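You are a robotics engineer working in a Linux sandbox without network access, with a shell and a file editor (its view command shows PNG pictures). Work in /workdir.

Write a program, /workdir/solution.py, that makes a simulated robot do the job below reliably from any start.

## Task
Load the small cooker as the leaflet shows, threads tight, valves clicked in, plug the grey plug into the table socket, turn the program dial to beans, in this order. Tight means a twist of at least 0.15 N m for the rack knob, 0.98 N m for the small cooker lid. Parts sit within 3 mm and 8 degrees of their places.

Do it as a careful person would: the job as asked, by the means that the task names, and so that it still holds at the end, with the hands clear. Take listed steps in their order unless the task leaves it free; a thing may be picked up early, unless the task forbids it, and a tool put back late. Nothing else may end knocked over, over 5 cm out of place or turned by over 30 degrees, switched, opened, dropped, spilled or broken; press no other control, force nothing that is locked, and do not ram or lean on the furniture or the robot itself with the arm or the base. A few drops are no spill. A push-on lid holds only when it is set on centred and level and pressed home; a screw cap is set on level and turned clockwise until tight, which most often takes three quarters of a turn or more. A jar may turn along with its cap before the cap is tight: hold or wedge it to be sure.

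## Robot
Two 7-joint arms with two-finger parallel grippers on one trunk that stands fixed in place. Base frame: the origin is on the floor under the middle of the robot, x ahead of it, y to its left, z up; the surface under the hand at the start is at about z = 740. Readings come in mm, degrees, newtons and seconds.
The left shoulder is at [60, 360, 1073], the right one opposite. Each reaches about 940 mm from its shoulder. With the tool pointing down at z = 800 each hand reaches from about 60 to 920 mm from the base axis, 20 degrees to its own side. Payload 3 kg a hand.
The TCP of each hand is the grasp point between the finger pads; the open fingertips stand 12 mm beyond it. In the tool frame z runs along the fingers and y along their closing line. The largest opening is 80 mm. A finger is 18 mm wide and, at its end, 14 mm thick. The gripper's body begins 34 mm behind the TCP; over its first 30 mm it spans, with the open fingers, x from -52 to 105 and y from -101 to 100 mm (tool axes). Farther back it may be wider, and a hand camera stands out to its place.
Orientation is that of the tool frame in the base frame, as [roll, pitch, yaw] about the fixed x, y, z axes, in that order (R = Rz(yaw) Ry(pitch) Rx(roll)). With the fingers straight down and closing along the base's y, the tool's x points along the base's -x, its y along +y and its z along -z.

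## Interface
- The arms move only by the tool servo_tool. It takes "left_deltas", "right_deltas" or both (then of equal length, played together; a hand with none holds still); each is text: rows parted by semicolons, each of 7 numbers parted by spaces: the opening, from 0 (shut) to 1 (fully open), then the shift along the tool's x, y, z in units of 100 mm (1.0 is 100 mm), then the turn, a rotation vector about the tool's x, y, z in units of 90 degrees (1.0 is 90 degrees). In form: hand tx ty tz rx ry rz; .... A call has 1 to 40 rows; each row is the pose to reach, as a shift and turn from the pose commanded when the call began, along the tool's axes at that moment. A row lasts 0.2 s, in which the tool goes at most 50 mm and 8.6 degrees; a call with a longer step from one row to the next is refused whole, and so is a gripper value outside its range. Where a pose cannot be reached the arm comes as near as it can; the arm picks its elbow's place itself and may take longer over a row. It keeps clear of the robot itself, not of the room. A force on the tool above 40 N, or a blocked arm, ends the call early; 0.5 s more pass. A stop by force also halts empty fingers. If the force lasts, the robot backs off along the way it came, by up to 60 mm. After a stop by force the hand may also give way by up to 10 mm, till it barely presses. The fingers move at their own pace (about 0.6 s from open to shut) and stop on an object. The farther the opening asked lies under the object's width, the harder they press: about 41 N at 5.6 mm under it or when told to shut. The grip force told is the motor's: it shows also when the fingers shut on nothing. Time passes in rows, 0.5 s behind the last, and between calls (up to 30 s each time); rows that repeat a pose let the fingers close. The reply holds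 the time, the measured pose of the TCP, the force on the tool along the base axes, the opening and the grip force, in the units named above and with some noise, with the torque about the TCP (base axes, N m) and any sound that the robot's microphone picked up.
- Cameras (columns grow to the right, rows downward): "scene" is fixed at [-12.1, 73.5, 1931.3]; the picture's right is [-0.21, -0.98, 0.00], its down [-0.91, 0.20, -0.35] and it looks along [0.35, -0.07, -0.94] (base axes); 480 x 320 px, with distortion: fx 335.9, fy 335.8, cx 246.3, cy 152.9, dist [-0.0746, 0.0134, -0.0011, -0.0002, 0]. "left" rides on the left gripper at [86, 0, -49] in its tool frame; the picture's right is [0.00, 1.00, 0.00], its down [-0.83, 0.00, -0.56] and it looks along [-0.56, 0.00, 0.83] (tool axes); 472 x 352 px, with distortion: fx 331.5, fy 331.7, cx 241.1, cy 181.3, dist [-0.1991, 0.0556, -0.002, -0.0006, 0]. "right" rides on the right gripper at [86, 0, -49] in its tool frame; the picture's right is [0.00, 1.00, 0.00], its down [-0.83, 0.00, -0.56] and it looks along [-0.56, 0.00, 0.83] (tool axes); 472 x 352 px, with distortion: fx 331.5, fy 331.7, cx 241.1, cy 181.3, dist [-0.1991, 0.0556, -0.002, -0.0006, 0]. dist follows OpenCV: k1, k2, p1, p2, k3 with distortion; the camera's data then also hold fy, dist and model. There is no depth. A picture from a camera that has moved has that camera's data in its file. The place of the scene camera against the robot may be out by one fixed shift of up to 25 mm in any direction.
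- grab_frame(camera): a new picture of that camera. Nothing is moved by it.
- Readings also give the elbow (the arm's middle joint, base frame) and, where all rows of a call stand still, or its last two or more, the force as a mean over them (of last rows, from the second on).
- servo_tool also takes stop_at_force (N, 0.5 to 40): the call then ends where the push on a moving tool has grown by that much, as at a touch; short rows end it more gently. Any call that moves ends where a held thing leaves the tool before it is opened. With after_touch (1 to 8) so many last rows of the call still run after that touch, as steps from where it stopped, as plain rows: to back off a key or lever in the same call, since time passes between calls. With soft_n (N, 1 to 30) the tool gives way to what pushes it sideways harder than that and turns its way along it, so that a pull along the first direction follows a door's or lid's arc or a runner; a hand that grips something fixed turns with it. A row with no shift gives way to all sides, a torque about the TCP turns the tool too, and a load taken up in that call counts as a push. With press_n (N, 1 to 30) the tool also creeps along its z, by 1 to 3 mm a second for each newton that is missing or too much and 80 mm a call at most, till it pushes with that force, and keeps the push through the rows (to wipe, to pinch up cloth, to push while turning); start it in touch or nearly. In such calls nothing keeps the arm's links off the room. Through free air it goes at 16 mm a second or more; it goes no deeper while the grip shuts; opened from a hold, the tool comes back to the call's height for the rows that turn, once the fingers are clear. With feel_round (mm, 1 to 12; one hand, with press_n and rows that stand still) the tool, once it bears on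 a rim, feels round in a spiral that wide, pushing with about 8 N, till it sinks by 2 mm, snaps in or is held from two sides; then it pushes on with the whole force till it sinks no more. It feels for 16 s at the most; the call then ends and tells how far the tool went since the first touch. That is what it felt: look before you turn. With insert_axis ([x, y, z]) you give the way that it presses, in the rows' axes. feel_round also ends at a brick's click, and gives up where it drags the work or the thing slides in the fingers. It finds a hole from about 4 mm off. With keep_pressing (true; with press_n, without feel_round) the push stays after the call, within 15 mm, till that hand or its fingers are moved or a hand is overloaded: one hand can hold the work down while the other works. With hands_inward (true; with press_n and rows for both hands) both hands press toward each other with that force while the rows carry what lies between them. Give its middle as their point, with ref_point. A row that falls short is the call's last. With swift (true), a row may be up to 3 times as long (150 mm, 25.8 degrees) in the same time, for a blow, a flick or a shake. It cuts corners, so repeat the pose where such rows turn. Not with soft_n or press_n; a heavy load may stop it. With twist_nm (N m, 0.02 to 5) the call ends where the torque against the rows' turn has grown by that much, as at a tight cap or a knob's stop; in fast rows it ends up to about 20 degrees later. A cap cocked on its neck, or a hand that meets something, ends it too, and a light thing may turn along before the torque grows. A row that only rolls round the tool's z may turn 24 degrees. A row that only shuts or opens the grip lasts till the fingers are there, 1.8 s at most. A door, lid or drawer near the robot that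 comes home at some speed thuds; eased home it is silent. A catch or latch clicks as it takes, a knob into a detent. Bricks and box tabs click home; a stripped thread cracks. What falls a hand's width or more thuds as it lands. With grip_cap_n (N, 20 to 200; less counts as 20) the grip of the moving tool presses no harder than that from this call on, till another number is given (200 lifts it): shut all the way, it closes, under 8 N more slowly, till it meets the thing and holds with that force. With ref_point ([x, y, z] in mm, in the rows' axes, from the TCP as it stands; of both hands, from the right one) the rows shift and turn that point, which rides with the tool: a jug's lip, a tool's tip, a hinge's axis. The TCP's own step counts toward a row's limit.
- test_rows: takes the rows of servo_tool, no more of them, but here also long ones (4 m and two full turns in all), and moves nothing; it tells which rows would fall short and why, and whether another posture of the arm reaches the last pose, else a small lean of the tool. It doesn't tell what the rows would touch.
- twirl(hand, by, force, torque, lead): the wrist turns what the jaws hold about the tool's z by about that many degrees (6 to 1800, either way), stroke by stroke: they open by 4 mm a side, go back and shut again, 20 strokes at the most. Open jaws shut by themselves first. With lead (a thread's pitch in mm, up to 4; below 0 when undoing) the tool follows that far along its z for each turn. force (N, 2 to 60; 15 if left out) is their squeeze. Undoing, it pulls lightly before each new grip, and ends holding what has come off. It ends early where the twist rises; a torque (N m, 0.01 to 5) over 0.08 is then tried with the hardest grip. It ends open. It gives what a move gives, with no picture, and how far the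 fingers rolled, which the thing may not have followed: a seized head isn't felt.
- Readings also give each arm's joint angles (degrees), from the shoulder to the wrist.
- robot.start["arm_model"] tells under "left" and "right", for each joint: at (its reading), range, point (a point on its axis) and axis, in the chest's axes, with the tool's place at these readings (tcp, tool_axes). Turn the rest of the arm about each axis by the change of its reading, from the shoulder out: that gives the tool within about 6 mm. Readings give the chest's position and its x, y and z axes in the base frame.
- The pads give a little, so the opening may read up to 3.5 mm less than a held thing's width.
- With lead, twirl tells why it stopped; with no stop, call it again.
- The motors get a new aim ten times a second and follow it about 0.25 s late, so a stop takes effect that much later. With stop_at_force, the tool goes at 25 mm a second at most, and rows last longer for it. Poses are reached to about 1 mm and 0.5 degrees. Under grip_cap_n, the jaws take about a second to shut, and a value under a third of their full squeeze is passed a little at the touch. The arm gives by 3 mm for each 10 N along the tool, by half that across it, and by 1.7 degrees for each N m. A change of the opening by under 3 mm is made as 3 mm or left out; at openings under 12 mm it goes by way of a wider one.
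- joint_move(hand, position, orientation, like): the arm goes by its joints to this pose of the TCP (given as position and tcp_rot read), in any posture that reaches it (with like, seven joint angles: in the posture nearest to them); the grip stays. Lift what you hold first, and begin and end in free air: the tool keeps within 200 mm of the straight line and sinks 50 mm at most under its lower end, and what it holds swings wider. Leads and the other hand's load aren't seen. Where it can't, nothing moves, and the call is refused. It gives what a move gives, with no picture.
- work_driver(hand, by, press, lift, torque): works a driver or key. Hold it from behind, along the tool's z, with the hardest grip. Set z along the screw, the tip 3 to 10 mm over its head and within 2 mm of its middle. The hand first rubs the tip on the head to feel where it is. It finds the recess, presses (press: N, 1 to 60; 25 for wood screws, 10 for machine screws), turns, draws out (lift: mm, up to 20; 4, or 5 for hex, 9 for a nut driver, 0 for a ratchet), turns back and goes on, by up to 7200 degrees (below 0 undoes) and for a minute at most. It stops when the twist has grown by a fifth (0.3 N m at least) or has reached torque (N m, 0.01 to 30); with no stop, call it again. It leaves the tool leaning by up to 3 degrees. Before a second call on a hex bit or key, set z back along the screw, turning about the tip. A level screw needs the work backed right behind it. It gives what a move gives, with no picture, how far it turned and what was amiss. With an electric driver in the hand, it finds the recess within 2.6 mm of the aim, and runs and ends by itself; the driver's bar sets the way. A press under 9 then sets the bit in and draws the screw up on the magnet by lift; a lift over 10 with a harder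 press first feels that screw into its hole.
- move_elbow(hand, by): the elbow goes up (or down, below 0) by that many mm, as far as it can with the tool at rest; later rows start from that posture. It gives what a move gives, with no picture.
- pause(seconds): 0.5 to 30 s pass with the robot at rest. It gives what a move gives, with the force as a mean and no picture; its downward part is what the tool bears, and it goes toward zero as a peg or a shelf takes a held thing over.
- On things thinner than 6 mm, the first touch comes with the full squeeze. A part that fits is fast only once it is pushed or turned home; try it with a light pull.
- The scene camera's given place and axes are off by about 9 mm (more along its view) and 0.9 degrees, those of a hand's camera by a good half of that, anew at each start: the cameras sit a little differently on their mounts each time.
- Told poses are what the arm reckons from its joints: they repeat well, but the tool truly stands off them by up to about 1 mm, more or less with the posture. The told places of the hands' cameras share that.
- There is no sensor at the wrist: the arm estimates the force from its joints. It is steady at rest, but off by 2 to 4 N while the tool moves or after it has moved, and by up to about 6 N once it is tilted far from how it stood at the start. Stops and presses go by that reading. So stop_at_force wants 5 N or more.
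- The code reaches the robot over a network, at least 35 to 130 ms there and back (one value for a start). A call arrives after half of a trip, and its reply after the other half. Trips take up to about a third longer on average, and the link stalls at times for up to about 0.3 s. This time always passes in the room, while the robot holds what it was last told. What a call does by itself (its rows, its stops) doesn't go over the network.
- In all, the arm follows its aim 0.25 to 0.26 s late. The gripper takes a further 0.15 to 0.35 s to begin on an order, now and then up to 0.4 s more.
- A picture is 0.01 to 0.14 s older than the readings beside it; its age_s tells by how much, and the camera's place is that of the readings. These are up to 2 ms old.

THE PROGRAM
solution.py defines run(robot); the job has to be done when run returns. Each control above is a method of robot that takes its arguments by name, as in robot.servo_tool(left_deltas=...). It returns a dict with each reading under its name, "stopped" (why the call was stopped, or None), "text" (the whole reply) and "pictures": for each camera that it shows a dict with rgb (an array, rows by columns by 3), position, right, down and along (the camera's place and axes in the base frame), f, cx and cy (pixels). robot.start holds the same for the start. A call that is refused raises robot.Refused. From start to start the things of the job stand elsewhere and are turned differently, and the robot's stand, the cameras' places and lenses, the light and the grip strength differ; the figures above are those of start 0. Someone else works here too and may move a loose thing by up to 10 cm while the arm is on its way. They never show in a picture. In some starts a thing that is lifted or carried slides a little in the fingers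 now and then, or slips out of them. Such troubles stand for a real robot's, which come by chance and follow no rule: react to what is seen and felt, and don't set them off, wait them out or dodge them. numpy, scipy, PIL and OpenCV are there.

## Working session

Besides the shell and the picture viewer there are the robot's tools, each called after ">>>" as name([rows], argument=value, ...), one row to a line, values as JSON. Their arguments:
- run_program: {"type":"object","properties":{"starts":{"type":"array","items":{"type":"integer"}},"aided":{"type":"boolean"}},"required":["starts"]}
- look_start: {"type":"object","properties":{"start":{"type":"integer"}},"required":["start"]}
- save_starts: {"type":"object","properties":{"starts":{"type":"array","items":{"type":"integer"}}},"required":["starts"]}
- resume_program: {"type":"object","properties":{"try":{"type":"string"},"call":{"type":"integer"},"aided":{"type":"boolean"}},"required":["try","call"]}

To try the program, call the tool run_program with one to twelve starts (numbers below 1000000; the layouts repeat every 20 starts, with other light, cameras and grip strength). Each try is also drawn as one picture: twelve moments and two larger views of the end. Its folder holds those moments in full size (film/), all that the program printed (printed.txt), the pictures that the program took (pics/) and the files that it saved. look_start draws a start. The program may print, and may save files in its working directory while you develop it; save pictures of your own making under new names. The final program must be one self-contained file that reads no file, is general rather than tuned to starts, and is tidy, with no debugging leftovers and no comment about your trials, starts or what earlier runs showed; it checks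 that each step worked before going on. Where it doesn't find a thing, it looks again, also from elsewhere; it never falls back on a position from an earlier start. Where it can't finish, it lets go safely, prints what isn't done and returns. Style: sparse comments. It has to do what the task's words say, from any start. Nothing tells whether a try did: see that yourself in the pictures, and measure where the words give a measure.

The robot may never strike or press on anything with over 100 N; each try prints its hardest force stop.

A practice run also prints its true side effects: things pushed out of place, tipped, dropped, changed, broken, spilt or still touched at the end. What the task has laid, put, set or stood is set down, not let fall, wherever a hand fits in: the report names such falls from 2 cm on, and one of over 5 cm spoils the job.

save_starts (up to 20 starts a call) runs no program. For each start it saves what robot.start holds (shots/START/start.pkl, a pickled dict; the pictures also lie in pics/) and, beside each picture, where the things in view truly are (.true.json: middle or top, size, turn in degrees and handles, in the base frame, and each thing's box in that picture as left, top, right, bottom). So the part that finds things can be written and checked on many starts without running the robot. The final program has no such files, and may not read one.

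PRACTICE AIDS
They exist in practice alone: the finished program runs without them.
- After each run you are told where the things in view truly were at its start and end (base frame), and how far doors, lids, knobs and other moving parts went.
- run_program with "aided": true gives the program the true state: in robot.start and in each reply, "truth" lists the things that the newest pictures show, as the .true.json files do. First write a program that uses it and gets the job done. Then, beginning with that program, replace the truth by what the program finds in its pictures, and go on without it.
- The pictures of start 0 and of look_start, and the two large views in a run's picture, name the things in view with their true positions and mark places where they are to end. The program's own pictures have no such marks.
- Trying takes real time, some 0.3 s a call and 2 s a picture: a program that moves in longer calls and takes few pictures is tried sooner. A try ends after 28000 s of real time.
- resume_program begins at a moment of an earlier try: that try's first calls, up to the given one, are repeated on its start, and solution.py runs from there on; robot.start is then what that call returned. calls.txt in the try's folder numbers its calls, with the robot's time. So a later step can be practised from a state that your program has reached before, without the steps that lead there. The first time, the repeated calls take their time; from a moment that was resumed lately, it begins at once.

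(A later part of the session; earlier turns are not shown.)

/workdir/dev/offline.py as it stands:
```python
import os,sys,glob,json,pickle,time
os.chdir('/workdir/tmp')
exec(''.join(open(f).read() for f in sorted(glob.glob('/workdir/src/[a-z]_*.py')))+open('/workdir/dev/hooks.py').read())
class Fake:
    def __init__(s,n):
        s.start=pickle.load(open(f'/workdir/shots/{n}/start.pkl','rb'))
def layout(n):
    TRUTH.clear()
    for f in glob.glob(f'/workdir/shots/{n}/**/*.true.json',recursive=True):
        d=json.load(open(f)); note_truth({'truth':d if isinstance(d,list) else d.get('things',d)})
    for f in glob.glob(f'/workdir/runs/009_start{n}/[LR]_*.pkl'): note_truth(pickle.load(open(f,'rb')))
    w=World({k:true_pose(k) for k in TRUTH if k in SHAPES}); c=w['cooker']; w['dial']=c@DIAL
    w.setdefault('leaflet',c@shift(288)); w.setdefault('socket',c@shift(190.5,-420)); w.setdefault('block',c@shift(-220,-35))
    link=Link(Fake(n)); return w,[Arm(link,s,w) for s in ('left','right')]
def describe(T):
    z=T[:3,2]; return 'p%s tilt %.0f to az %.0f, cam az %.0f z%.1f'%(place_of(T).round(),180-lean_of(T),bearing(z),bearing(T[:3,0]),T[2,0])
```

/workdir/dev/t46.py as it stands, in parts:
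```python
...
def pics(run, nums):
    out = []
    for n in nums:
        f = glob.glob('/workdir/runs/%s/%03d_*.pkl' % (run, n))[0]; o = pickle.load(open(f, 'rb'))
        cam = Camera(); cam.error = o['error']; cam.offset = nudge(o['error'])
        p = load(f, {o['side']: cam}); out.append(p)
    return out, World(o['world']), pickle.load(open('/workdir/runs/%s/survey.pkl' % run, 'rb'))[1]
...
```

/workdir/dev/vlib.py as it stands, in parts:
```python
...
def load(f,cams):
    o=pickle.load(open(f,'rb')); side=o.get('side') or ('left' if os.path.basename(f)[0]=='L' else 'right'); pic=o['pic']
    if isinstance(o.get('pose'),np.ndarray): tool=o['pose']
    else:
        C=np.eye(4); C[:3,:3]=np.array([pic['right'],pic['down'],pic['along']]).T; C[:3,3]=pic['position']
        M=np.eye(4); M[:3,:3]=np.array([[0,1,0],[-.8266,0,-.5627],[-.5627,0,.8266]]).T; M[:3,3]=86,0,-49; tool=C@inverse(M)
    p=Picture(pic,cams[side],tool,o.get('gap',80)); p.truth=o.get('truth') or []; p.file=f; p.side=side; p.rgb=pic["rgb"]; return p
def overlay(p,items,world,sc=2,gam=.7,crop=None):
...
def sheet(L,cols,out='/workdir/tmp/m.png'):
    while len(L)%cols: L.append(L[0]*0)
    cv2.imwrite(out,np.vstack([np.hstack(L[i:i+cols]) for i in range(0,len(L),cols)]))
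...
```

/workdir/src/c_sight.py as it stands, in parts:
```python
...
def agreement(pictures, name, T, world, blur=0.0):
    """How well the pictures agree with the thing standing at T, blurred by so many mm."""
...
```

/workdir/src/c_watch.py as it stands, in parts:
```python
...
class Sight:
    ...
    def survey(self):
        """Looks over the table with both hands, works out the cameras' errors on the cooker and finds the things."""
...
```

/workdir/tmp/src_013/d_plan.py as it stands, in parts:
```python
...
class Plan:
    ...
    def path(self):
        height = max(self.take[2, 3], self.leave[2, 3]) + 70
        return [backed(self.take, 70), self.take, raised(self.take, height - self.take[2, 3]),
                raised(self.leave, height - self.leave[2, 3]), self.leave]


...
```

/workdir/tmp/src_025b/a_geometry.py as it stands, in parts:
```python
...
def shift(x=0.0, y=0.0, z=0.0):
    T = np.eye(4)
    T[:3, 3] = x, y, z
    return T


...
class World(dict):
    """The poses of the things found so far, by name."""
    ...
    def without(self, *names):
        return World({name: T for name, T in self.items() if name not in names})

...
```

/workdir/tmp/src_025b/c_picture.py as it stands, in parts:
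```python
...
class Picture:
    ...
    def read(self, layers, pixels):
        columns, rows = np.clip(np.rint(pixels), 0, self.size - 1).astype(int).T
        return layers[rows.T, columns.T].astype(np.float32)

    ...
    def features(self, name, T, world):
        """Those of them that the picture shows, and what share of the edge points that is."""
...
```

```bash
cd /workdir; cat src/c_models.py; cat dev/t46.py; cat dev/t49.py; cat dev/hooks.py
```

```text
CLOSE, FAR = 1, -1
COLOURS = ('any', 'red', 'blue', 'yellow', 'wood', 'white', 'grey', 'dark', 'plain')


class Model:
    """What a thing looks like: points on its edges, each between two faces, and points on its coloured faces."""

    def __init__(self, *pieces):
        (self.points, self.tangents, self.left, self.right, self.sharp, self.sight,
         self.spots, self.normals, self.colours) = (np.concatenate(column) for column in zip(*pieces))
        self.middle = (self.points.min(0) + self.points.max(0)) / 2
        self.size = norm(self.points - self.middle).max()

    def seen_from(self, eye):
        """Which edge points lie on the outline or on a plain crease, and which spots face the eye."""
        view = unit(eye - self.points)
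        a, b = (view * self.left).sum(1), (view * self.right).sum(1)
        edges = ((a * b < 0) | self.sharp & (np.minimum(a, b) > .15)) & (np.abs((view * self.tangents).sum(1)) < .88)
        return edges & (self.sight * (300 - norm(eye - self.middle)) >= 0), (unit(eye - self.spots) * self.normals).sum(1) > .3


def loft(loops, colour='any', pitch=3.0, frame=np.eye(4), sharp=55, caps=(0, 1), sight=0):
    """The skin over closed loops that run anticlockwise, from the bottom up. An end without a cap has no edge;
    sight is CLOSE or FAR for a piece that looks so from there alone."""
    loops = list(carry(frame, np.array(loops, float)))
    middles = [np.tile(loop.mean(0), (len(loop), 1)) for loop in (loops[0], loops[-1])]
    a = np.array(middles[:1] * caps[0] + loops + middles[1:] * caps[1])
    b = np.roll(a, -1, 1)
    normals = unit(np.cross(b[1:] - a[:-1], a[1:] - b[:-1]))
    start, end, left, right = (np.vstack([p.reshape(-1, 3), q.reshape(-1, 3)]) for p, q in [
        (a[1:-1], a[:-1]), (b[1:-1], a[1:]), (normals[:-1], np.roll(normals, 1, 1)), (normals[1:], normals)])
    bend = (left * right).sum(1)
    counts = np.floor(norm(end - start) / pitch + np.arange(len(start)) * .618 % 1).astype(int) * (bend < .9999)
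    i = np.repeat(np.arange(len(start)), counts)
    along = (np.concatenate([np.arange(n) for n in counts]) + .5) / counts[i]
    points = start[i] + (end - start)[i] * along[:, None]

    area = np.cumsum(norm(np.cross(b[1:] - a[:-1], a[1:] - b[:-1])).ravel() / 2)
    k = np.arange(.5, area[-1] / (2.5 * pitch) ** 2 * (colour != 'any'))
    j = np.searchsorted(area, k * (2.5 * pitch) ** 2)
    u, v = (.15 + .7 * (k * f % 1)[:, None] for f in (.755, .57))
    low, high = (p.reshape(-1, 3)[j] * (1 - u) + q.reshape(-1, 3)[j] * u for p, q in [(a[:-1], b[:-1]), (a[1:], b[1:])])
    return (points, unit(end - start)[i], left[i], right[i], bend[i] < np.cos(np.radians(sharp)),
            np.full(len(i), sight), low * (1 - v) + high * v, normals.reshape(-1, 3)[j], np.full(len(j), COLOURS.index(colour)))


def lathe(profile, *style, **options):
    a = np.linspace(0, 2 * np.pi, int(24 + max(r for r, _ in profile) / 2), endpoint=False)
    return loft([np.c_[r * np.cos(a), r * np.sin(a), z + 0 * a] for r, z in profile], *style, **options)


def oblong(x, y, z, radius=0.0):
    """A level loop round a rectangle, with its corners rounded."""
    corners = [(x[1] - radius, y[1] - radius), (x[0] + radius, y[1] - radius),
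               (x[0] + radius, y[0] + radius), (x[1] - radius, y[0] + radius)]
    return [(cx + radius * np.cos(a), cy + radius * np.sin(a), z) for i, (cx, cy) in enumerate(corners)
            for a in np.radians(90 * i + np.linspace(0, 90, 4 if radius else 1))]


def brick(x, y, z, *style, radius=0.0, **options):
    """A box with all its edges rounded."""
    steps = [(1 - np.sin(a), 1 - np.cos(a)) for a in np.radians([0, 45, 90])] if radius else [(0, 0)]
    levels = [(radius * d, z[0] + radius * h) for d, h in steps] + [(radius * d, z[1] - radius * h) for d, h in steps[::-1]]
    return loft([oblong((x[0] + d, x[1] - d), (y[0] + d, y[1] - d), h, radius and radius - d + .01) for d, h in levels],
                *style, **options)


def patch(x, y, *style, **options):
    return loft([oblong(x, y, -.1), oblong(x, y, 0)], *style, **options)


def disc(radius, *style, **options):
    return lathe([(radius, -.1), (radius, 0)], *style, **options)


def holder(frame, x, y, depth):
    inner = both(x - 2), both(y - 2)
    return loft([oblong(both(x), both(y), -depth), oblong(both(x), both(y), 0), oblong(*inner, 0), oblong(*inner, -1)],
                'dark', 3, frame, caps=(1, 0))


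def pan(colour, filling):
    return Model(lathe([(79.4, 5), (81.9, 42), (80.1, 42), (79.1, 30)], colour, 5, caps=OPEN),
                 lathe([(13.6, 28), (13.6, 41), (12.6, 42), (6.4, 42), (6.4, 41)], colour, 2.5, caps=OPEN, sharp=40),
                 lathe([(70, 26), (25, 26)], filling, 8, caps=OPEN))


def cap(colour, radius, height):
    return Model(lathe([(radius - .5, 0), (radius, .5), (radius, height - 2.6), (radius - .8, height - .8),
                        (radius - 2.6, height)], colour, 2))


OPEN = (0, 0)
FACING = turn(y=-90) @ turn(z=-90)
MODELS = {
    'cooker': Model(
        lathe([(114.4, 160), (114.4, 184.8), (97.1, 184.8), (94, 177)], 'dark', 6, caps=OPEN),
        *[brick((116, 138.4), both(26.2), (167.2, 177.3), 'dark', 4, frame=turn(z=a), radius=2) for a in (65, -115)],
        patch(both(50.4), (43, 156), 'plain', 5, shift(-119.2) @ FACING),
        holder(SPOON_HOLDER, 4.8, 29, 47.4), holder(CUP_HOLDER, 23.2, 13.8, 22.7)),
    'dial': Model(brick(both(4.7), both(17.5), (8, 22), 'dark', 2, frame=FACING, radius=1.5),
                  patch(both(1.8), (1.9, 16.1), 'white', .8, FACING @ shift(z=22.2))),
    'leaflet': Model(patch(both(213), (0, 332), 'plain', 10, LEAFLET @ FACING),
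                     patch(both(229), (143, 157), 'any', 10, shift(-96) @ FACING)),
    'socket': Model(
        patch(both(42), (5.8, 88), 'white', 4, FACING), disc(25.6, 'any', 4, FACING @ shift(0, 46.4)),
        brick((10.7, 53.3), both(45.5), (3, 93), 'white', 5, radius=2),
        *[patch((x - 1.4, x + 1.4), (46.7, 54.1), 'any', 1, FACING, sight=CLOSE) for x in both(6.2)],
        disc(2.4, 'any', 1, FACING @ shift(0, 38.4), sight=CLOSE)),
    'block': Model(brick(both(18), both(18), (0, 15.5), 'wood', 2.5), disc(3.9, 'any', 2, shift(z=15.5))),
    'pot': Model(lathe([(99, 138.4), (100.1, 138.9), (100.1, 139.6), (91, 139.6), (91, 134)], 'plain', 6, caps=OPEN),
                 lathe([(93.4, 15), (93.4, 125)], 'any', 8, caps=OPEN)),
    'rack': Model(
        lathe([(69.4, 15.2), (70.4, 15.2), (70.4, 15.5), (61.6, 15.5), (61.6, 15.2), (62.6, 15.2)], 'plain', 5, caps=OPEN),
        *[brick((14, 58), both(4.2), (15.2, 15.5), 'plain', 4, frame=turn(z=a)) for a in (0, 120, 240)],
        lathe([(5.8, 25), (5.8, 96.8), (3.1, 96.8)], 'any', 3, caps=OPEN), lathe([(3.1, 99), (3.1, 110)], 'any', 1.5)),
    'bean pan': pan('blue', 'dark'),
    'rice pan': pan('yellow', 'any'),
    'knob': cap('red', 15.3, 22),
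    'lid': Model(
        lathe([(111.4, 0), (114.4, 0), (114.8, 24), (110.8, 31), (100, 40), (60, 46)], 'dark', 6),
        lathe([(11.3, -10), (11.3, 0), (3.5, 0), (3.5, -1)], 'plain', 1.2, FLOAT_SEAT, caps=OPEN),
        lathe([(4, -11), (4, 0)], 'any', 1.2, STEAM_PIN),
        lathe([(9.2, -38), (9.2, 38)], 'any', 5, LID_HANDLE @ turn(y=90), caps=OPEN)),
    'steam valve': cap('grey', 13.5, 24),
    'float valve': Model(lathe([(2.2, 0), (2.9, .7), (2.9, 9.9)], 'plain', 1.2, caps=(1, 0)),
                         lathe([(6.5, 10.9), (6.5, 22.9), (5.8, 23.6)], 'red', 1.5)),
    'drip cup': Model(loft([oblong(both(x), both(y), z, radius) for x, y, z, radius in [
        (19.8, 11.8, 0, 1.8), (19.8, 11.3, 42.9, 1.8), (19.3, 10.9, 42.9, 1), (19.3, 10.9, 41, 1)]],
        'plain', 2.5, caps=(1, 0))),
    'spoon': Model(loft([oblong(both(x), both(y), z, 1.5) for x, y, z in [
        (2, 13.2, 0), (2, 19.8, 3.5), (2, 25.4, 11), (2, 25.4, 54), (6.7, 8.8, 73.5), (6.7, 8.8, 168.6)]], 'white', 3)),
    'plug': Model(
        brick((-27.4, 0), both(13.4), (0, 24.2), 'plain', 2, radius=3.4, sight=CLOSE),
        patch((-26.8, -.6), both(13), 'any', 2, shift(z=23), sight=FAR),
        *[brick((2, 15.9), (y - .75, y + .75), (12.4, 21.2), 'any', 2.5) for y in both(6.4)],
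        lathe([(2.3, 2), (2.3, 19.8)], 'any', 2, shift(z=4.1) @ turn(y=90), sight=CLOSE),
        lathe([(6, 28), (4.5, 39)], 'plain', 2, shift(z=12) @ turn(y=-90), caps=OPEN)),
}
exec(open('/workdir/dev/vlib.py').read())
import time; DEV["log"] = open("/dev/null", "w")
def pics(run, nums):
    out = []
    for n in nums:
        f = glob.glob('/workdir/runs/%s/%03d_*.pkl' % (run, n))[0]; o = pickle.load(open(f, 'rb'))
        cam = Camera(); cam.error = o['error']; cam.offset = nudge(o['error'])
        p = load(f, {o['side']: cam}); out.append(p)
    return out, World(o['world']), pickle.load(open('/workdir/runs/%s/survey.pkl' % run, 'rb'))[1]
if __name__ == '__main__':
  L = []
  for run, nums, name, hs in [('026_start7', (674, 677, 680), 'float valve', (232, 233, 234, 236)), ('026_start3', (193, 197, 200), 'bean pan', (147, 175, 200)), ('026_start5', (306, 309, 312), 'bean pan', (147, 175, 200))]:
    P, w, outline = pics(run, nums); top = place_of(w['cooker']); items = []
    for h in hs:
        t = time.time(); r, T = locate(P, name, w, outline, top, h, FALLEN.get(name, ())); print(run, h, r, None if T is None else middle_of(name, T), time.time() - t)
        if T is not None:
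            r, T = propped(P, name, T, w); print('   propped', r, middle_of(name, T), lean_of(T), time.time() - t); items = [(name, T)]
    L += [overlay(p, items, w, 1) for p in P]
  sheet(L, 3)
import re, glob
for d in sorted(glob.glob('/workdir/runs/0[12][0-9]_start*')):
    try: L = open(d + '/log.txt').read()
    except Exception: continue
    c = re.search(r'\n    cooker at \[([^\]]*)\]', L); l = re.search(r'\n    leaflet at \[([^\]]*)\] yaw (\S+)', L); r = re.search(r'LOCATE leaflet (\S+)', L)
    if c and l:
        c = [float(v) for v in c.group(1).split()]; p = [float(v) for v in l.group(1).split()]
        print(d[-11:], '%.0f %.0f' % (p[0] - c[0] - 290, p[1] - c[1]), l.group(2), r and r.group(1))


# ---------------- dev hooks (logging only: the truth is written to the log and never used)
import pickle, time, traceback
np.set_printoptions(precision=1, suppress=True, linewidth=200)
NAMES = {'small cooker': 'cooker', 'small inner pot': 'pot', 'pan rack': 'rack', 'rack knob': 'knob', 'small cooker lid': 'lid', 'rice spoon': 'spoon', 'grey plug': 'plug', 'table socket': 'socket', 'pin block': 'block', 'program dial': 'dial'}
TRUTH = {}; LOG = []; NCALL = [0]; DEV = {'step': 'start', 'fresh': set()}
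def note_truth(reply):
    for t in reply.get('truth') or []: TRUTH[NAMES.get(t['name'], t['name'])] = t
def true_pose(name):
    t = TRUTH[name]; c = vec(*t['centre']); yaw = t.get('yaw', 0); foot = shift(c[0], c[1], t.get('foot_top_z', [0])[0])
    lying = turn(y=-90)
    if name == 'cooker': return shift(2, 2) @ foot @ turn(z=yaw + 90)
    if name == 'dial': return shift(c[0] + 7, c[1], 827) @ turn(x=t.get('now', 0) - 120)
    if name in ('leaflet', 'block'): return shift(c[0], c[1], TABLE)
    if name == 'socket': return shift(c[0] - 11.5, c[1], TABLE)
    if name == 'plug': return foot @ turn(z=yaw + 90) @ shift(7.5)
    if name == 'spoon' and t['tilt'] > 60: return shift(*c) @ turn(z=yaw + 90) @ lying @ shift(z=-85)
    if name == 'float valve' and t['tilt'] > 60: return shift(*c) @ turn(z=yaw + 180) @ lying @ shift(z=-12)
    return foot @ turn(z=yaw)
def say(*a):
    print(*a, file=DEV['log'], flush=True)
def versus(name, T):
    if name not in DEV['fresh'] or T is None or name == 'leaflet': return 'at %s yaw %.0f' % (place_of(T), bearing(T[:3, 0])) if T is not None else ''
    t = TRUTH[name]; R = true_pose(name); m = vec(0, 0, {'float valve': 12, 'spoon': 85}.get(name, 0))
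    axis = 2 if lean_of(T) > 45 else 0
    return 'at %s err %s yaw %.1f/%.0f tilt %.1f/%s' % (place_of(T), carry(T, m) - carry(R, m), bearing(T[:3, axis]), bearing(R[:3, axis]), lean_of(T), t.get('tilt'))
_call = Link.call
def call(self, control, **a):
    NCALL[0] += 1; side = a.get('hand') or a.get('camera') or ('left' if 'left_deltas' in a else 'right')
    try: r = _call(self, control, **a)
    except Failed as e: say('#%d' % NCALL[0], side[0], e); raise
    if control == 'grab_frame':
        note_truth(r); DEV['fresh'] = {NAMES.get(t['name'], t['name']) for t in r.get('truth') or []}; DEV['shot'] = r
    elif control == 'test_rows':
        if 'short' in r['text']: say('#%d test' % NCALL[0], side[0], r['text'][r['text'].find('('):][:150])
    else:
        extra = [l for l in r['text'].split('\n') if l and not l.startswith(('left', 'right', 'chest', 'time_s'))]
        say('#%d t%.0f %s %s %s p%s r%s F%s M%s gap %s q%s %s' % (NCALL[0], r['time_s'], control[:6], side[0], {k: v for k, v in a.items() if not k.endswith('deltas') and k not in ('hand', 'position', 'orientation', 'like', 'insert_axis')} or '', r[side + '_position'], r[side + '_tcp_rot'], r[side + '_contact_force'], r[side + '_moment'], r[side + '_finger_gap'], np.round(r[side + '_joint angles']).astype(int).tolist(), ' | '.join(extra)))
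    return r
Link.call = call
def hook(cls, name):
    def deco(f):
        old = getattr(cls, name); setattr(cls, name, lambda self, *a, **k: f(old, self, *a, **k))
    return deco
@hook(Sight, 'look')
def _(old, s, arm):
    p = old(s, arm); r = DEV['shot']; p.file = name = '%03d_%s' % (NCALL[0], DEV['step'][:5].strip())
    pickle.dump(dict(pic=r['pictures'][arm.side], pose=arm.pose, gap=arm.gap, truth=r.get('truth'), side=arm.side, world=dict(s.world), error=s.cameras[arm].error.copy(), load=arm.load, in_hand=arm.in_hand), open(name + '.pkl', 'wb'))
    say('   look', name, arm.side[0]); return p
@hook(Sight, 'survey')
def _(old, s):
    t = time.time(); c = time.process_time(); old(s); DEV['fresh'] = set(TRUTH)
    say('SURVEY real %.0f cpu %.0f' % (time.time() - t, time.process_time() - c), [c.error for c in s.cameras.values()], 'missing', [k for k in HABITS if k not in s.world])
    for k in HABITS:
        if k in s.world: say('   ', k, versus(k, s.world[k]))
    pickle.dump((dict(s.world), s.outline), open('survey.pkl', 'wb'))
@hook(Sight, 'refit')
def _(old, s, pictures, name, T, *a):
    r = old(s, pictures, name, T, *a); F = s.world[name] if r else T
    say('   REFIT', name, r, 'rate %.2f share %.2f moved %s' % (agreement(pictures, name, F, s.world), max([p.features(name, F, s.world)[2] for p in pictures] + [0]), place_of(F) - place_of(T)), versus(name, F)); return r
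_locate = locate
def locate(pictures, name, *a, **k):
    r = _locate(pictures, name, *a, **k); say('   LOCATE', name, '%.2f' % r[0], versus(name, r[1]) if DEV['step'] != 'survey' else ''); return r
@hook(Sight, 'search')
def _(old, s, name, near=None):
    say('SEARCH', name, near); old(s, name, near)
@hook(Sight, 'dial_angle')
def _(old, s, p):
    a = old(s, p); say('   DIAL %.1f rate %.2f' % (a, agreement([p], 'dial', s.world['dial'], s.world)), TRUTH.get('dial', {}).get('now')); return a
@hook(Handler, 'take')
def _(old, s, name, p):
    say('PLAN', name, p.arm.side, '%.1f' % p.cost, place_of(p.take), place_of(p.leave), round(180 - lean_of(p.take))); r = old(s, name, p)
    if not r: say('TAKE FAILED')
    return r
_init = Failed.__init__
def _finit(s, *a):
    _init(s, *a)
    if 'log' in DEV: say('FAILURE', *a); print('retry', DEV['step'], *a)
Failed.__init__ = _finit
@hook(Sight, 'gauge')
def _(old, s, arm, name):
    r = old(s, arm, name); names = sorted({'pot', name}); c = place_of(s.world['cooker']); t = place_of(true_pose('cooker')) if TRUTH else c
    say('   GAUGE', r, *['%s %s true %s' % (n, (place_of(s.world[n]) - c)[:2], (place_of(true_pose(n)) - t)[:2] if n in TRUTH else '') for n in names]); return r
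@hook(Job, 'attempt')
def _(old, s, name, step):
    DEV['step'] = name; say('STEP', name, 'real %.0f cpu %.0f' % (time.time() - DEV['t0'], time.process_time())); old(s, name, step)
def run(robot):
    DEV['log'] = open('log.txt', 'w'); DEV['t0'] = time.time()
    try: Job(robot).run()
    except Exception: say(traceback.format_exc()); raise
    say('END real %.0f cpu %.0f' % (time.time() - DEV['t0'], time.process_time()))
_uneven = unevenness
def unevenness(picture, name, T):
    u = _uneven(picture, name, T); say('   UNEVEN %.2f' % u); return u
@hook(Sight, 'study')
def _(old, s, name, guess):
    r = old(s, name, guess); t = TRUTH.get(name, {})
    say('STUDY', name, r, *(['mid', middle_of(name, s.world[name]), 'lean %.0f axis %.0f' % (lean_of(s.world[name]), bearing(s.world[name][:3, 2]))] if r else []), 'true', t.get('centre'), t.get('yaw'), t.get('tilt')); return r
@hook(Sight, 'sight_spoon')
def _(old, s, arm, goal):
    r = old(s, arm, goal); t = TRUTH.get('spoon')
    say('   SPOON', r, 'lean %.1f' % rotvec_of(inverse(goal) @ s.world['spoon'])[1], carry(inverse(goal), middle_of('spoon', s.world['spoon'])), 'true', *([carry(inverse(goal), vec(*t['centre'])), t['tilt']] if t else [])); return r
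_propped = propped
def propped(*a):
    r = _propped(*a); say('   PROPPED %.2f lean %.0f' % (r[0], lean_of(r[1]))); return r
@hook(Handler, 'plucking')
def _(old, s, name):
    say('PLUCK', name); return old(s, name)
@hook(Sight, 'search_cooker')
def _(old, s, name, seat, h):
    r = old(s, name, seat, h); t = TRUTH.get(name, {})
    say('ONCOOKER', name, r, *(['mid', middle_of(name, s.world[name]), 'lean %.0f axis %.0f' % (lean_of(s.world[name]), bearing(s.world[name][:3, 2]))] if r else []), 'true', t.get('centre'), t.get('yaw'), t.get('tilt')); return r
```

```bash
cd /workdir; cat src/a_geometry.py | sed -n 1,268p; ls runs/027_start11 | head -30
```

```text
"""Loads the small cooker as its leaflet shows, plugs it in and sets its dial to beans.

Lengths are in mm and angles in degrees. A pose is a 4 x 4 matrix in the base frame. A part's own frame has
its origin in the middle of its foot and z pointing up when the part stands as it does in the cooker.
"""
import itertools

import cv2
import numpy as np
from scipy.spatial import ConvexHull
from scipy.spatial.transform import Rotation

TABLE = 740.0
CRUISE = TABLE + 160  # no loose thing on the table reaches this high


class Failed(Exception):
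    """A step did not work."""


def vec(*values):
    return np.array(values, float)


UP, DOWN = vec(0, 0, 1), vec(0, 0, -1)


def norm(v):
    return np.linalg.norm(v, axis=-1)


def unit(v):
    return v / (norm(v)[..., None] + 1e-12)


def wrap(angle):
    return (angle + 180) % 360 - 180


def bearing(v):
    return np.degrees(np.arctan2(v[..., 1], v[..., 0]))


def shift(x=0.0, y=0.0, z=0.0):
    T = np.eye(4)
    T[:3, 3] = x, y, z
    return T


def turn(x=0.0, y=0.0, z=0.0):
    T = np.eye(4)
    T[:3, :3] = Rotation.from_rotvec([x, y, z], degrees=True).as_matrix()
    return T


def inverse(T):
    return np.linalg.inv(T)


def place_of(T):
    return T[:3, 3].copy()


def rotvec_of(T):
    return Rotation.from_matrix(T[:3, :3]).as_rotvec(degrees=True)


def lean_of(T):
    return np.degrees(np.arccos(np.clip(T[2, 2], -1, 1)))


def lies(T):
    return 45 < lean_of(T) < 135


def carry(T, points):
    return points @ T[:3, :3].T + T[:3, 3]


def put_at(T, place):
    return shift(*(place - place_of(T))) @ T


def apart(A, B):
    """The distance between two poses, with 2 mm for each degree."""
    return norm(place_of(A) - place_of(B)) + 2 * norm(rotvec_of(inverse(A) @ B))


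def about(frame, move, T):
    return frame @ move @ inverse(frame) @ T


def pointing(yaw=0.0, pitch=0.0):
    """Fingers down and the camera on the -x side, the fingers then swung towards +x by pitch, all turned by yaw."""
    return turn(z=yaw) @ turn(y=180 - pitch)


def heading_change(A, B):
    q = Rotation.from_matrix(B[:3, :3] @ A[:3, :3].T).as_quat()
    return wrap(2 * np.degrees(np.arctan2(q[2], q[3])))


def between(A, B, step, angle, spin=0):
    """Poses after A up to B in even steps; spin adds whole turns about the upright."""
    yaw = heading_change(A, B)
    swing = rotvec_of(turn(z=-yaw) @ B @ inverse(A))
    yaw += 360 * spin
    way = place_of(B) - place_of(A)
    count = int(max(1, np.ceil(norm(way) / step), np.ceil(np.hypot(yaw, norm(swing)) / angle)))
    return [put_at(turn(z=yaw * f) @ turn(*swing * f) @ A, place_of(A) + way * f)
            for f in np.arange(1, count + 1) / count]


def crossing(start, way, half):
    """The fractions of way, between 0 and 1, at which a stretch enters and leaves the span from -half to half."""
    way = np.where(np.abs(way) < 1e-9, 1e-9, way)
    a, b = (-half - start) / way, (half - start) / way
    return np.maximum(np.minimum(a, b), 0), np.minimum(np.maximum(a, b), 1)


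class Box:
    def __init__(self, x, y, z, frame=np.eye(4)):
        low, high = np.array([x, y, z], float).T
        self.frame, self.half = frame @ shift(*(low + high) / 2), (high - low) / 2
        self.radius = norm(self.half)

    def distance(self, local):
        d = np.abs(local) - self.half
        return norm(np.maximum(d, 0)) + np.minimum(d.max(-1), 0)

    def skin(self, pitch):
        axes = [np.linspace(-h, h, int(np.ceil(2 * h / pitch)) + 1) for h in self.half]
        grid = np.stack(np.meshgrid(*axes), -1).reshape(-1, 3)
        return carry(self.frame, grid[self.distance(grid) > -1e-6])

    def hides(self, start, way):
        """Whether the stretches from start along way, in the solid's own frame, pass through it."""
        first, last = crossing(start, way, np.maximum(self.half - 2.5, .1))
        return first.max(-1) < last.min(-1)


class Tube:
    def __init__(self, outer, z, inner=None, frame=np.eye(4)):
        self.frame, self.outer, self.inner = frame @ shift(z=sum(z) / 2), outer, inner
        self.half = (z[1] - z[0]) / 2
        self.radius = np.hypot(outer, self.half)

    def distance(self, local):
        r = np.hypot(local[..., 0], local[..., 1])
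        across = r - self.outer if self.inner is None else np.maximum(r - self.outer, self.inner - r)
        along = np.abs(local[..., 2]) - self.half
        return np.hypot(np.maximum(across, 0), np.maximum(along, 0)) + np.minimum(np.maximum(across, along), 0)

    def skin(self, pitch):
        a = np.linspace(0, 2 * np.pi, max(8, int(2 * np.pi * self.outer / pitch)), endpoint=False)
        heights = np.linspace(-self.half, self.half, int(np.ceil(2 * self.half / pitch)) + 1)
        return carry(self.frame, np.vstack([np.c_[self.outer * np.cos(a), self.outer * np.sin(a), 0 * a + z]
                                            for z in heights]))

    def hides(self, start, way):
        first, last = crossing(start[:, 2], way[:, 2], self.half - 1.5)
        start, way = start[:, :2], way[:, :2]
        closest = np.clip(-(start * way).sum(1) / ((way * way).sum(1) + 1e-9), first, last)
        least, *ends = (norm(start + way * t[:, None]) for t in (closest, first, last))
        return (first < last) & (least < self.outer - 2.5) & (np.maximum(*ends) > (self.inner or -3) + 2.5)


def both(half):
    return -half, half


# Places on the cooker (panel towards -x), on the lid (handle along x) and on the socket (face towards -x).
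RIM = 185.0
CUP_HOLDER = turn(z=-62) @ shift(133.9, -.2, 134) @ turn(z=90)
SPOON_HOLDER = turn(z=118) @ shift(134.2, .3, 129.6)
DIAL = shift(-118.5, 0, 87)
FLOAT_SEAT = shift(-40.8, 55.5, 56.5)
STEAM_PIN = shift(35.3, 57, 59.8)
LID_HANDLE = shift(0, -11.8, 81.5)
LEAFLET = shift(-99, 0, 160) @ turn(y=36)

SHAPES = {
    'robot': [Tube(80, (0, 420), None, shift(60, y, TABLE)) for y in both(360)],
    'cooker': [Tube(115, (0, RIM), 93), Tube(100, (0, 60)), Box((-121, -100), both(54), (40, 162)),
               Box((110, 139), both(29), (166, 183), turn(z=65)), Box((110, 139), both(29), (166, 183), turn(z=-115)),
               Box((-25, 6), both(29), (-45, 0), SPOON_HOLDER), Box(both(24), (-16, 25), (-28, 0), CUP_HOLDER)],
    'dial': [Tube(19, (0, 23), None, turn(y=-90))],
    'leaflet': [Box((-97, 100), both(230), (145, 159)), Box((-88, 100), both(223), (0, 145)),
                Box((100, 200), both(900), (0, 900)),
                Box((0, 90), both(213), (0, 332), LEAFLET)],
    'socket': [Box((0, 10), both(43), (4, 89)), Box((10, 54), both(46), (0, 93))],
    'block': [Box(both(18), both(18), (0, 16))],
    'pot': [Tube(93, (0, 140), 90), Tube(100, (137, 140), 90)],
    'rack': [Tube(71, (0, 17)), Tube(6, (0, 100)), Tube(3, (100, 112))],
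    'bean pan': [Tube(82, (0, 42), 79), Tube(82, (0, 26)), Tube(13, (0, 42))],
    'rice pan': [Tube(82, (0, 42), 79), Tube(82, (0, 26)), Tube(13, (0, 42))],
    'knob': [Tube(15, (0, 22))],
    'lid': [Tube(115, (0, 28)), Tube(103, (0, 40)), Tube(88, (0, 47)), Box(both(72), both(11), (-40, 11), LID_HANDLE),
            Tube(11, (-12, 0), None, FLOAT_SEAT), Tube(4, (-15, 0), None, STEAM_PIN)],
    'steam valve': [Tube(13.5, (0, 24))],
    'float valve': [Tube(3.5, (0, 10)), Tube(7, (10, 24))],
    'drip cup': [Box(both(20), both(12), (0, 42))],
    'spoon': [Box(both(2), both(25), (0, 66)), Box(both(7), both(9), (66, 170))],
    'plug': [Box((-27, 0), both(13.5), (0, 24)), Box((0, 21), both(7), (2, 19)), Box((-42, -27), both(6), (6, 18))],
}

HAND = np.vstack([solid.skin(pitch) for solid, pitch in [
    (Box(both(18), both(93), (-40, -34)), 12), (Box(both(22), both(101), (-70, -43)), 14),
    (Box(both(31), both(101), (-100, -80)), 20), (Box(both(30), both(90), (-145, -107)), 22),
    (Box((72, 104), both(14), (-84, -49)), 14), (Box((30, 88), both(15), (-100, -72)), 20),
    (Box((-52, -27), both(15), (-82, -47)), 13), (Tube(46, (-280, -107)), 25)]])
FINGER = np.vstack([Box(both(9), (0, 14), (-8, 12)).skin(7), Box(both(10), (3, 20), (-18, -12)).skin(9),
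                    Box(both(11), (5, 26), (-34, -22)).skin(11)])


def finger_points(gap):
    finger = FINGER + vec(0, gap / 2, 0)
    return np.vstack([finger, finger * vec(1, -1, 1)])


def hand_points(gap):
    return np.vstack([HAND, finger_points(gap)])


def part_points(name):
    return np.vstack([solid.skin(max(6, solid.radius / 6)) for solid in SHAPES[name]])


def hidden(solids, points, eye):
    result, sight = np.zeros(len(points), bool), eye - points
    rays = unit(sight)
    for T, solid in solids:
        frame = T @ solid.frame
        towards = eye - frame[:3, 3]
        if len(points) and towards @ towards - (rays @ towards).max() ** 2 < solid.radius ** 2:
            result |= solid.hides((points - frame[:3, 3]) @ frame[:3, :3], sight @ frame[:3, :3])
    return result


class World(dict):
    """The poses of the things found so far, by name."""

    def room(self, points, skip=(), floor=0.0, far=60.0):
        """The least distance, up to far, from each set of points to the things and to the table less floor."""
        least = np.minimum(points[..., 2].min(-1) - TABLE + floor, far)
        low, high = points.min(-2), points.max(-2)
        for name, T in self.items():
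            for solid in SHAPES[name] if name not in skip else ():
                frame = T @ solid.frame
                middle = frame[:3, 3]
                near = norm(np.clip(middle, low, high) - middle) - solid.radius < least
                if near.any():
                    local = (points[near] - middle) @ frame[:3, :3]
                    least[near] = np.minimum(least[near], solid.distance(local).min(-1))
        return least

    def without(self, *names):
        return World({name: T for name, T in self.items() if name not in names})

    def hides(self, points, eye):
        """Which of the points cannot be seen from eye for the things in the way."""
        return hidden([(T, solid) for name, T in self.items() for solid in SHAPES[name]], points, eye)

    def room_at(self, poses, points, skip=(), floor=0.0):
        poses = np.array(poses)
        chunks = np.array_split(poses, len(poses) // 200 + 1)
        return np.concatenate([self.room(points @ c[:, :3, :3].transpose(0, 2, 1) + c[:, None, :3, 3], skip, floor)
                               for c in chunks])
005_surve.pkl
008_surve.pkl
011_surve.pkl
014_surve.pkl
019_surve.pkl
022_surve.pkl
025_surve.pkl
028_surve.pkl
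031_surve.pkl
034_surve.pkl
037_surve.pkl
044_surve.pkl
047_surve.pkl
050_surve.pkl
053_pot.pkl
068_pot.pkl
076_pot.pkl
081_rack.pkl
094_rack.pkl
099_bean.pkl
1002_spoon.pkl
1005_spoon.pkl
1008_spoon.pkl
1011_spoon.pkl
1014_spoon.pkl
1017_spoon.pkl
113_bean.pkl
119_rice.pkl
132_rice.pkl
135_knob.pkl
```

```bash
cd /workdir; export OMP_NUM_THREADS=1 OPENBLAS_NUM_THREADS=1; cat dev/vlib.py | head -60; sed -n 1,60p runs/027_start11/log.txt | cut -c1-200 | grep -av '^#'; python dev/t49.py | awk '{print $0}' | tail -70 | column -c 200
```

```text
exec(open('/workdir/dev/offline.py').read())
np.set_printoptions(precision=2, suppress=True, linewidth=200)
def truth_world(truth, prior=None):
    TRUTH.clear(); note_truth({'truth':truth}); w=World()
    for k in TRUTH:
        if k in MODELS and k!='leaflet':
            w[k]=true_pose(k)
    return w
def load(f,cams):
    o=pickle.load(open(f,'rb')); side=o.get('side') or ('left' if os.path.basename(f)[0]=='L' else 'right'); pic=o['pic']
    if isinstance(o.get('pose'),np.ndarray): tool=o['pose']
    else:
        C=np.eye(4); C[:3,:3]=np.array([pic['right'],pic['down'],pic['along']]).T; C[:3,3]=pic['position']
        M=np.eye(4); M[:3,:3]=np.array([[0,1,0],[-.8266,0,-.5627],[-.5627,0,.8266]]).T; M[:3,3]=86,0,-49; tool=C@inverse(M)
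    p=Picture(pic,cams[side],tool,o.get('gap',80)); p.truth=o.get('truth') or []; p.file=f; p.side=side; p.rgb=pic["rgb"]; return p
def overlay(p,items,world,sc=2,gam=.7,crop=None):
    im=cv2.resize((255*(p.rgb[...,::-1]/255.)**gam).astype(np.uint8),None,fx=sc,fy=sc,interpolation=cv2.INTER_CUBIC); us=[]
    for name,T in items:
        e,s,_=p.features(name,T,world); m=MODELS[name]
        for u in p.project(carry(T,m.points[e]))[0]:
            cv2.circle(im,tuple(np.round((u+.5)*sc-.5).astype(int).tolist()),1,(255,0,255),-1); us.append((u+.5)*sc)
    if crop:
        us=np.array(us) if us else np.zeros((1,2)); im=cv2.getRectSubPix(im,crop,tuple(np.round((us.min(0)+us.max(0))/2).tolist()))
    im=np.ascontiguousarray(im[::-1,::-1]); cv2.putText(im,'/'.join(getattr(p,'file','').split('/')[-2:])[:-4],(3,12),0,.4,(0,255,255),1); return im
def sheet(L,cols,out='/workdir/tmp/m.png'):
    while len(L)%cols: L.append(L[0]*0)
    cv2.imwrite(out,np.vstack([np.hstack(L[i:i+cols]) for i in range(0,len(L),cols)]))
FLAT=(3,3,0,0,0,3)

def dataset(d):
    cams={'left':Camera(),'right':Camera()}; S=[]; shared={}; last=World()
    files=sorted(glob.glob(d+'/[LR]_*.pkl')+glob.glob(d+'/*_look.pkl')+glob.glob(d+'/*_over.pkl')*('009' not in d))
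    for f in files:
        p=load(f,cams); w=truth_world(p.truth)
        for k in list(w):
            t=TRUTH[k]
            if (k in('float valve','spoon') and 5<t['tilt']<85) or (k not in ('float valve','spoon','plug','dial','socket') and t.get('tilt',0)>2): del w[k]
            elif k=='float valve' and t['tilt']>60 and t['foot_top_z']!=[740,754]: del w[k]
        last.update(w); last['leaflet']=last['cooker']@shift(288) if 'cooker' in last else np.eye(4); p.world=World(last); p.items=[]
        for k,T in w.items():
            if k=='dial' and 'cooker' not in w: continue
            key=(k,)+tuple(T.round(1).ravel())
            up=T[2,3]>760 and k!='dial'
            u=shared.setdefault(key,Unknown(k,T,(1,1,.5*up,0,0,2) if k!='dial' else (1,1,1,1,0,0)))
            if p.features(k,T,p.world)[2]>.3: p.items.append(u); S.append((p,u))
    return cams,S
_features=Picture.features
Picture.features=lambda s,name,T,world:_features(s,name,T,getattr(s,'world',world))

def survey_set(d):
    cams={'left':Camera(),'right':Camera()}
    P=[load(f,cams) for f in sorted(glob.glob(d+'/*_[LR][oic][01].pkl'))]; w=World()
    for p in P: w.update(truth_world(p.truth))
    w['leaflet']=w['cooker']@shift(288); w['dial']=w['cooker']@DIAL@turn(x=-120)
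    return cams,P,w
SURVEYS=[d for d in sorted(glob.glob('/workdir/runs/01[23]_start*')) if len(glob.glob(d+'/*_L*.pkl'))>5]
def calibrated(d):
    cams,P,w=survey_set(d)
    for dd,errs,ww in pickle.load(open('/workdir/tmp/survey_fits.pkl','rb')):
        if dd==d:
STEP survey real 0 cpu 0
   look 005_surve l
   look 008_surve l
   look 011_surve l
   look 014_surve l
   look 019_surve r
   look 022_surve r
   look 025_surve r
   look 028_surve r
   LOCATE cooker 0.39 
   look 031_surve r
   look 034_surve r
   look 037_surve r
   look 044_surve l
   look 047_surve l
   look 050_surve l
   LOCATE leaflet 0.65 
   LOCATE pot 0.84 
   LOCATE lid 0.74 
   LOCATE bean pan 0.82 
   LOCATE rice pan 0.84 
   LOCATE rack 0.76 
   LOCATE socket 0.68 
   LOCATE spoon 0.89 
   LOCATE block 0.80 
   LOCATE plug 0.57 
   LOCATE knob 0.79 
   LOCATE drip cup 0.75 
   LOCATE steam valve 0.59 
   LOCATE float valve 0.57 
SURVEY real 334 cpu 74 [array([ 1.4,  2.3, -4.8,  0.6,  0.2, -0.1]), array([ 4.3, -3.4, -1.4,  0.4,  0.5, -0.1])] missing []
    cooker at [539.9 -24.3 740. ] err [-0.1 -0.3  0. ] yaw 0.0/0 tilt 0.0/0
    leaflet at [831.3  69.  740. ] yaw 0
    pot at [645.1 244.4 740. ] err [ 0.1 -0.6  0. ] yaw -1.2/-92 tilt 0.0/0
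    lid at [ 395.2 -339.4  740. ] err [ 0.2 -0.4  0. ] yaw -55.0/-54 tilt 0.0/0
    bean pan at [580.  491.3 740. ] err [ 0.  -0.7  0. ] yaw 1.5/-15 tilt 0.0/0
    rice pan at [374.6 455.5 740. ] err [ 0.6 -1.5  0. ] yaw 4.7/86 tilt 0.0/0
    rack at [346.9 241.2 740. ] err [-0.1 -0.8  0. ] yaw 41.1/41 tilt 0.0/0
    socket at [ 731.2 -443.6  740. ] err [0.7 0.4 0. ] yaw 0.9/0 tilt 0.0/90
    spoon at [ 550.8 -563.2  746.7] err [ 1.1 -0.4 -0.3] yaw 166.6/166 tilt 90.0/90
    block at [320.6 -59.7 740. ] err [ 0.6 -0.7  0. ] yaw 0.0/0 tilt 0.0/0bash: column: command not found
```

```bash
cd /workdir; export OMP_NUM_THREADS=1 OPENBLAS_NUM_THREADS=1; cat > dev/t50.py <<'E'
__name__='x'; exec(open('/workdir/dev/t46.py').read())
run='027_start11'
nums=[int(os.path.basename(f)[:3]) for f in sorted(glob.glob('/workdir/runs/%s/0[0-5]*_surve.pkl'%run))]
P,w,outline=pics(run,nums)
w=World(pickle.load(open('/workdir/runs/%s/survey.pkl'%run,'rb'))[0])
T=w['leaflet']; T2=w['cooker']@shift(291)
for p in P: print(p.file, p.features('leaflet',T,w.without('leaflet'))[2], p.features('leaflet',T2,w.without('leaflet'))[2], agreement([p],'leaflet',T,w.without('leaflet')), agreement([p],'leaflet',T2,w.without('leaflet')))
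L=[overlay(p,[('leaflet',T)],w.without('leaflet'),1) for p in P if p.features('leaflet',T,w.without('leaflet'))[2]>.1 or p.features('leaflet',T2,w.without('leaflet'))[2]>.1]
sheet(L,3)
E
python dev/t50.py
```

```text
/workdir/runs/027_start11/005_surve.pkl 0.08130081300813008 0.016260162601626018 0.0 0.0
/workdir/runs/027_start11/008_surve.pkl 0.6422764227642277 0.516260162601626 0.5973941509024958 0.7186148540151158
/workdir/runs/027_start11/011_surve.pkl 0.45528455284552843 0.2926829268292683 0.6322746391688625 0.7064587216948831
/workdir/runs/027_start11/014_surve.pkl 0 0 0.0 0.0
/workdir/runs/027_start11/019_surve.pkl 0 0 0.0 0.0
/workdir/runs/027_start11/022_surve.pkl 0.21544715447154472 0.3780487804878049 0.3450782573283877 0.5140022878218756
/workdir/runs/027_start11/025_surve.pkl 0.43902439024390244 0.5447154471544715 0.3519835398381926 0.35542949784962463
/workdir/runs/027_start11/028_surve.pkl 0.0040650406504065045 0.07723577235772358 0.0 0.0
/workdir/runs/027_start11/031_surve.pkl 0.20588235294117646 0.23529411764705882 0.26648864186630516 0.24483633296243776
/workdir/runs/027_start11/034_surve.pkl 0.3483606557377049 0.34552845528455284 0.4668678357897417 0.5261225623339573
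/workdir/runs/027_start11/037_surve.pkl 0.532520325203252 0.5813008130081301 0.28810378880778165 0.3019999345962082
/workdir/runs/027_start11/044_surve.pkl 0.1568627450980392 0.2107843137254902 0.4035458215698619 0.36808240281144067
/workdir/runs/027_start11/047_surve.pkl 0.21544715447154472 0.2886178861788618 0.6543833849751611 0.7000082913623651
/workdir/runs/027_start11/050_surve.pkl 0.5365853658536586 0.5813008130081301 0.28551715932778776 0.29726805309002496
```

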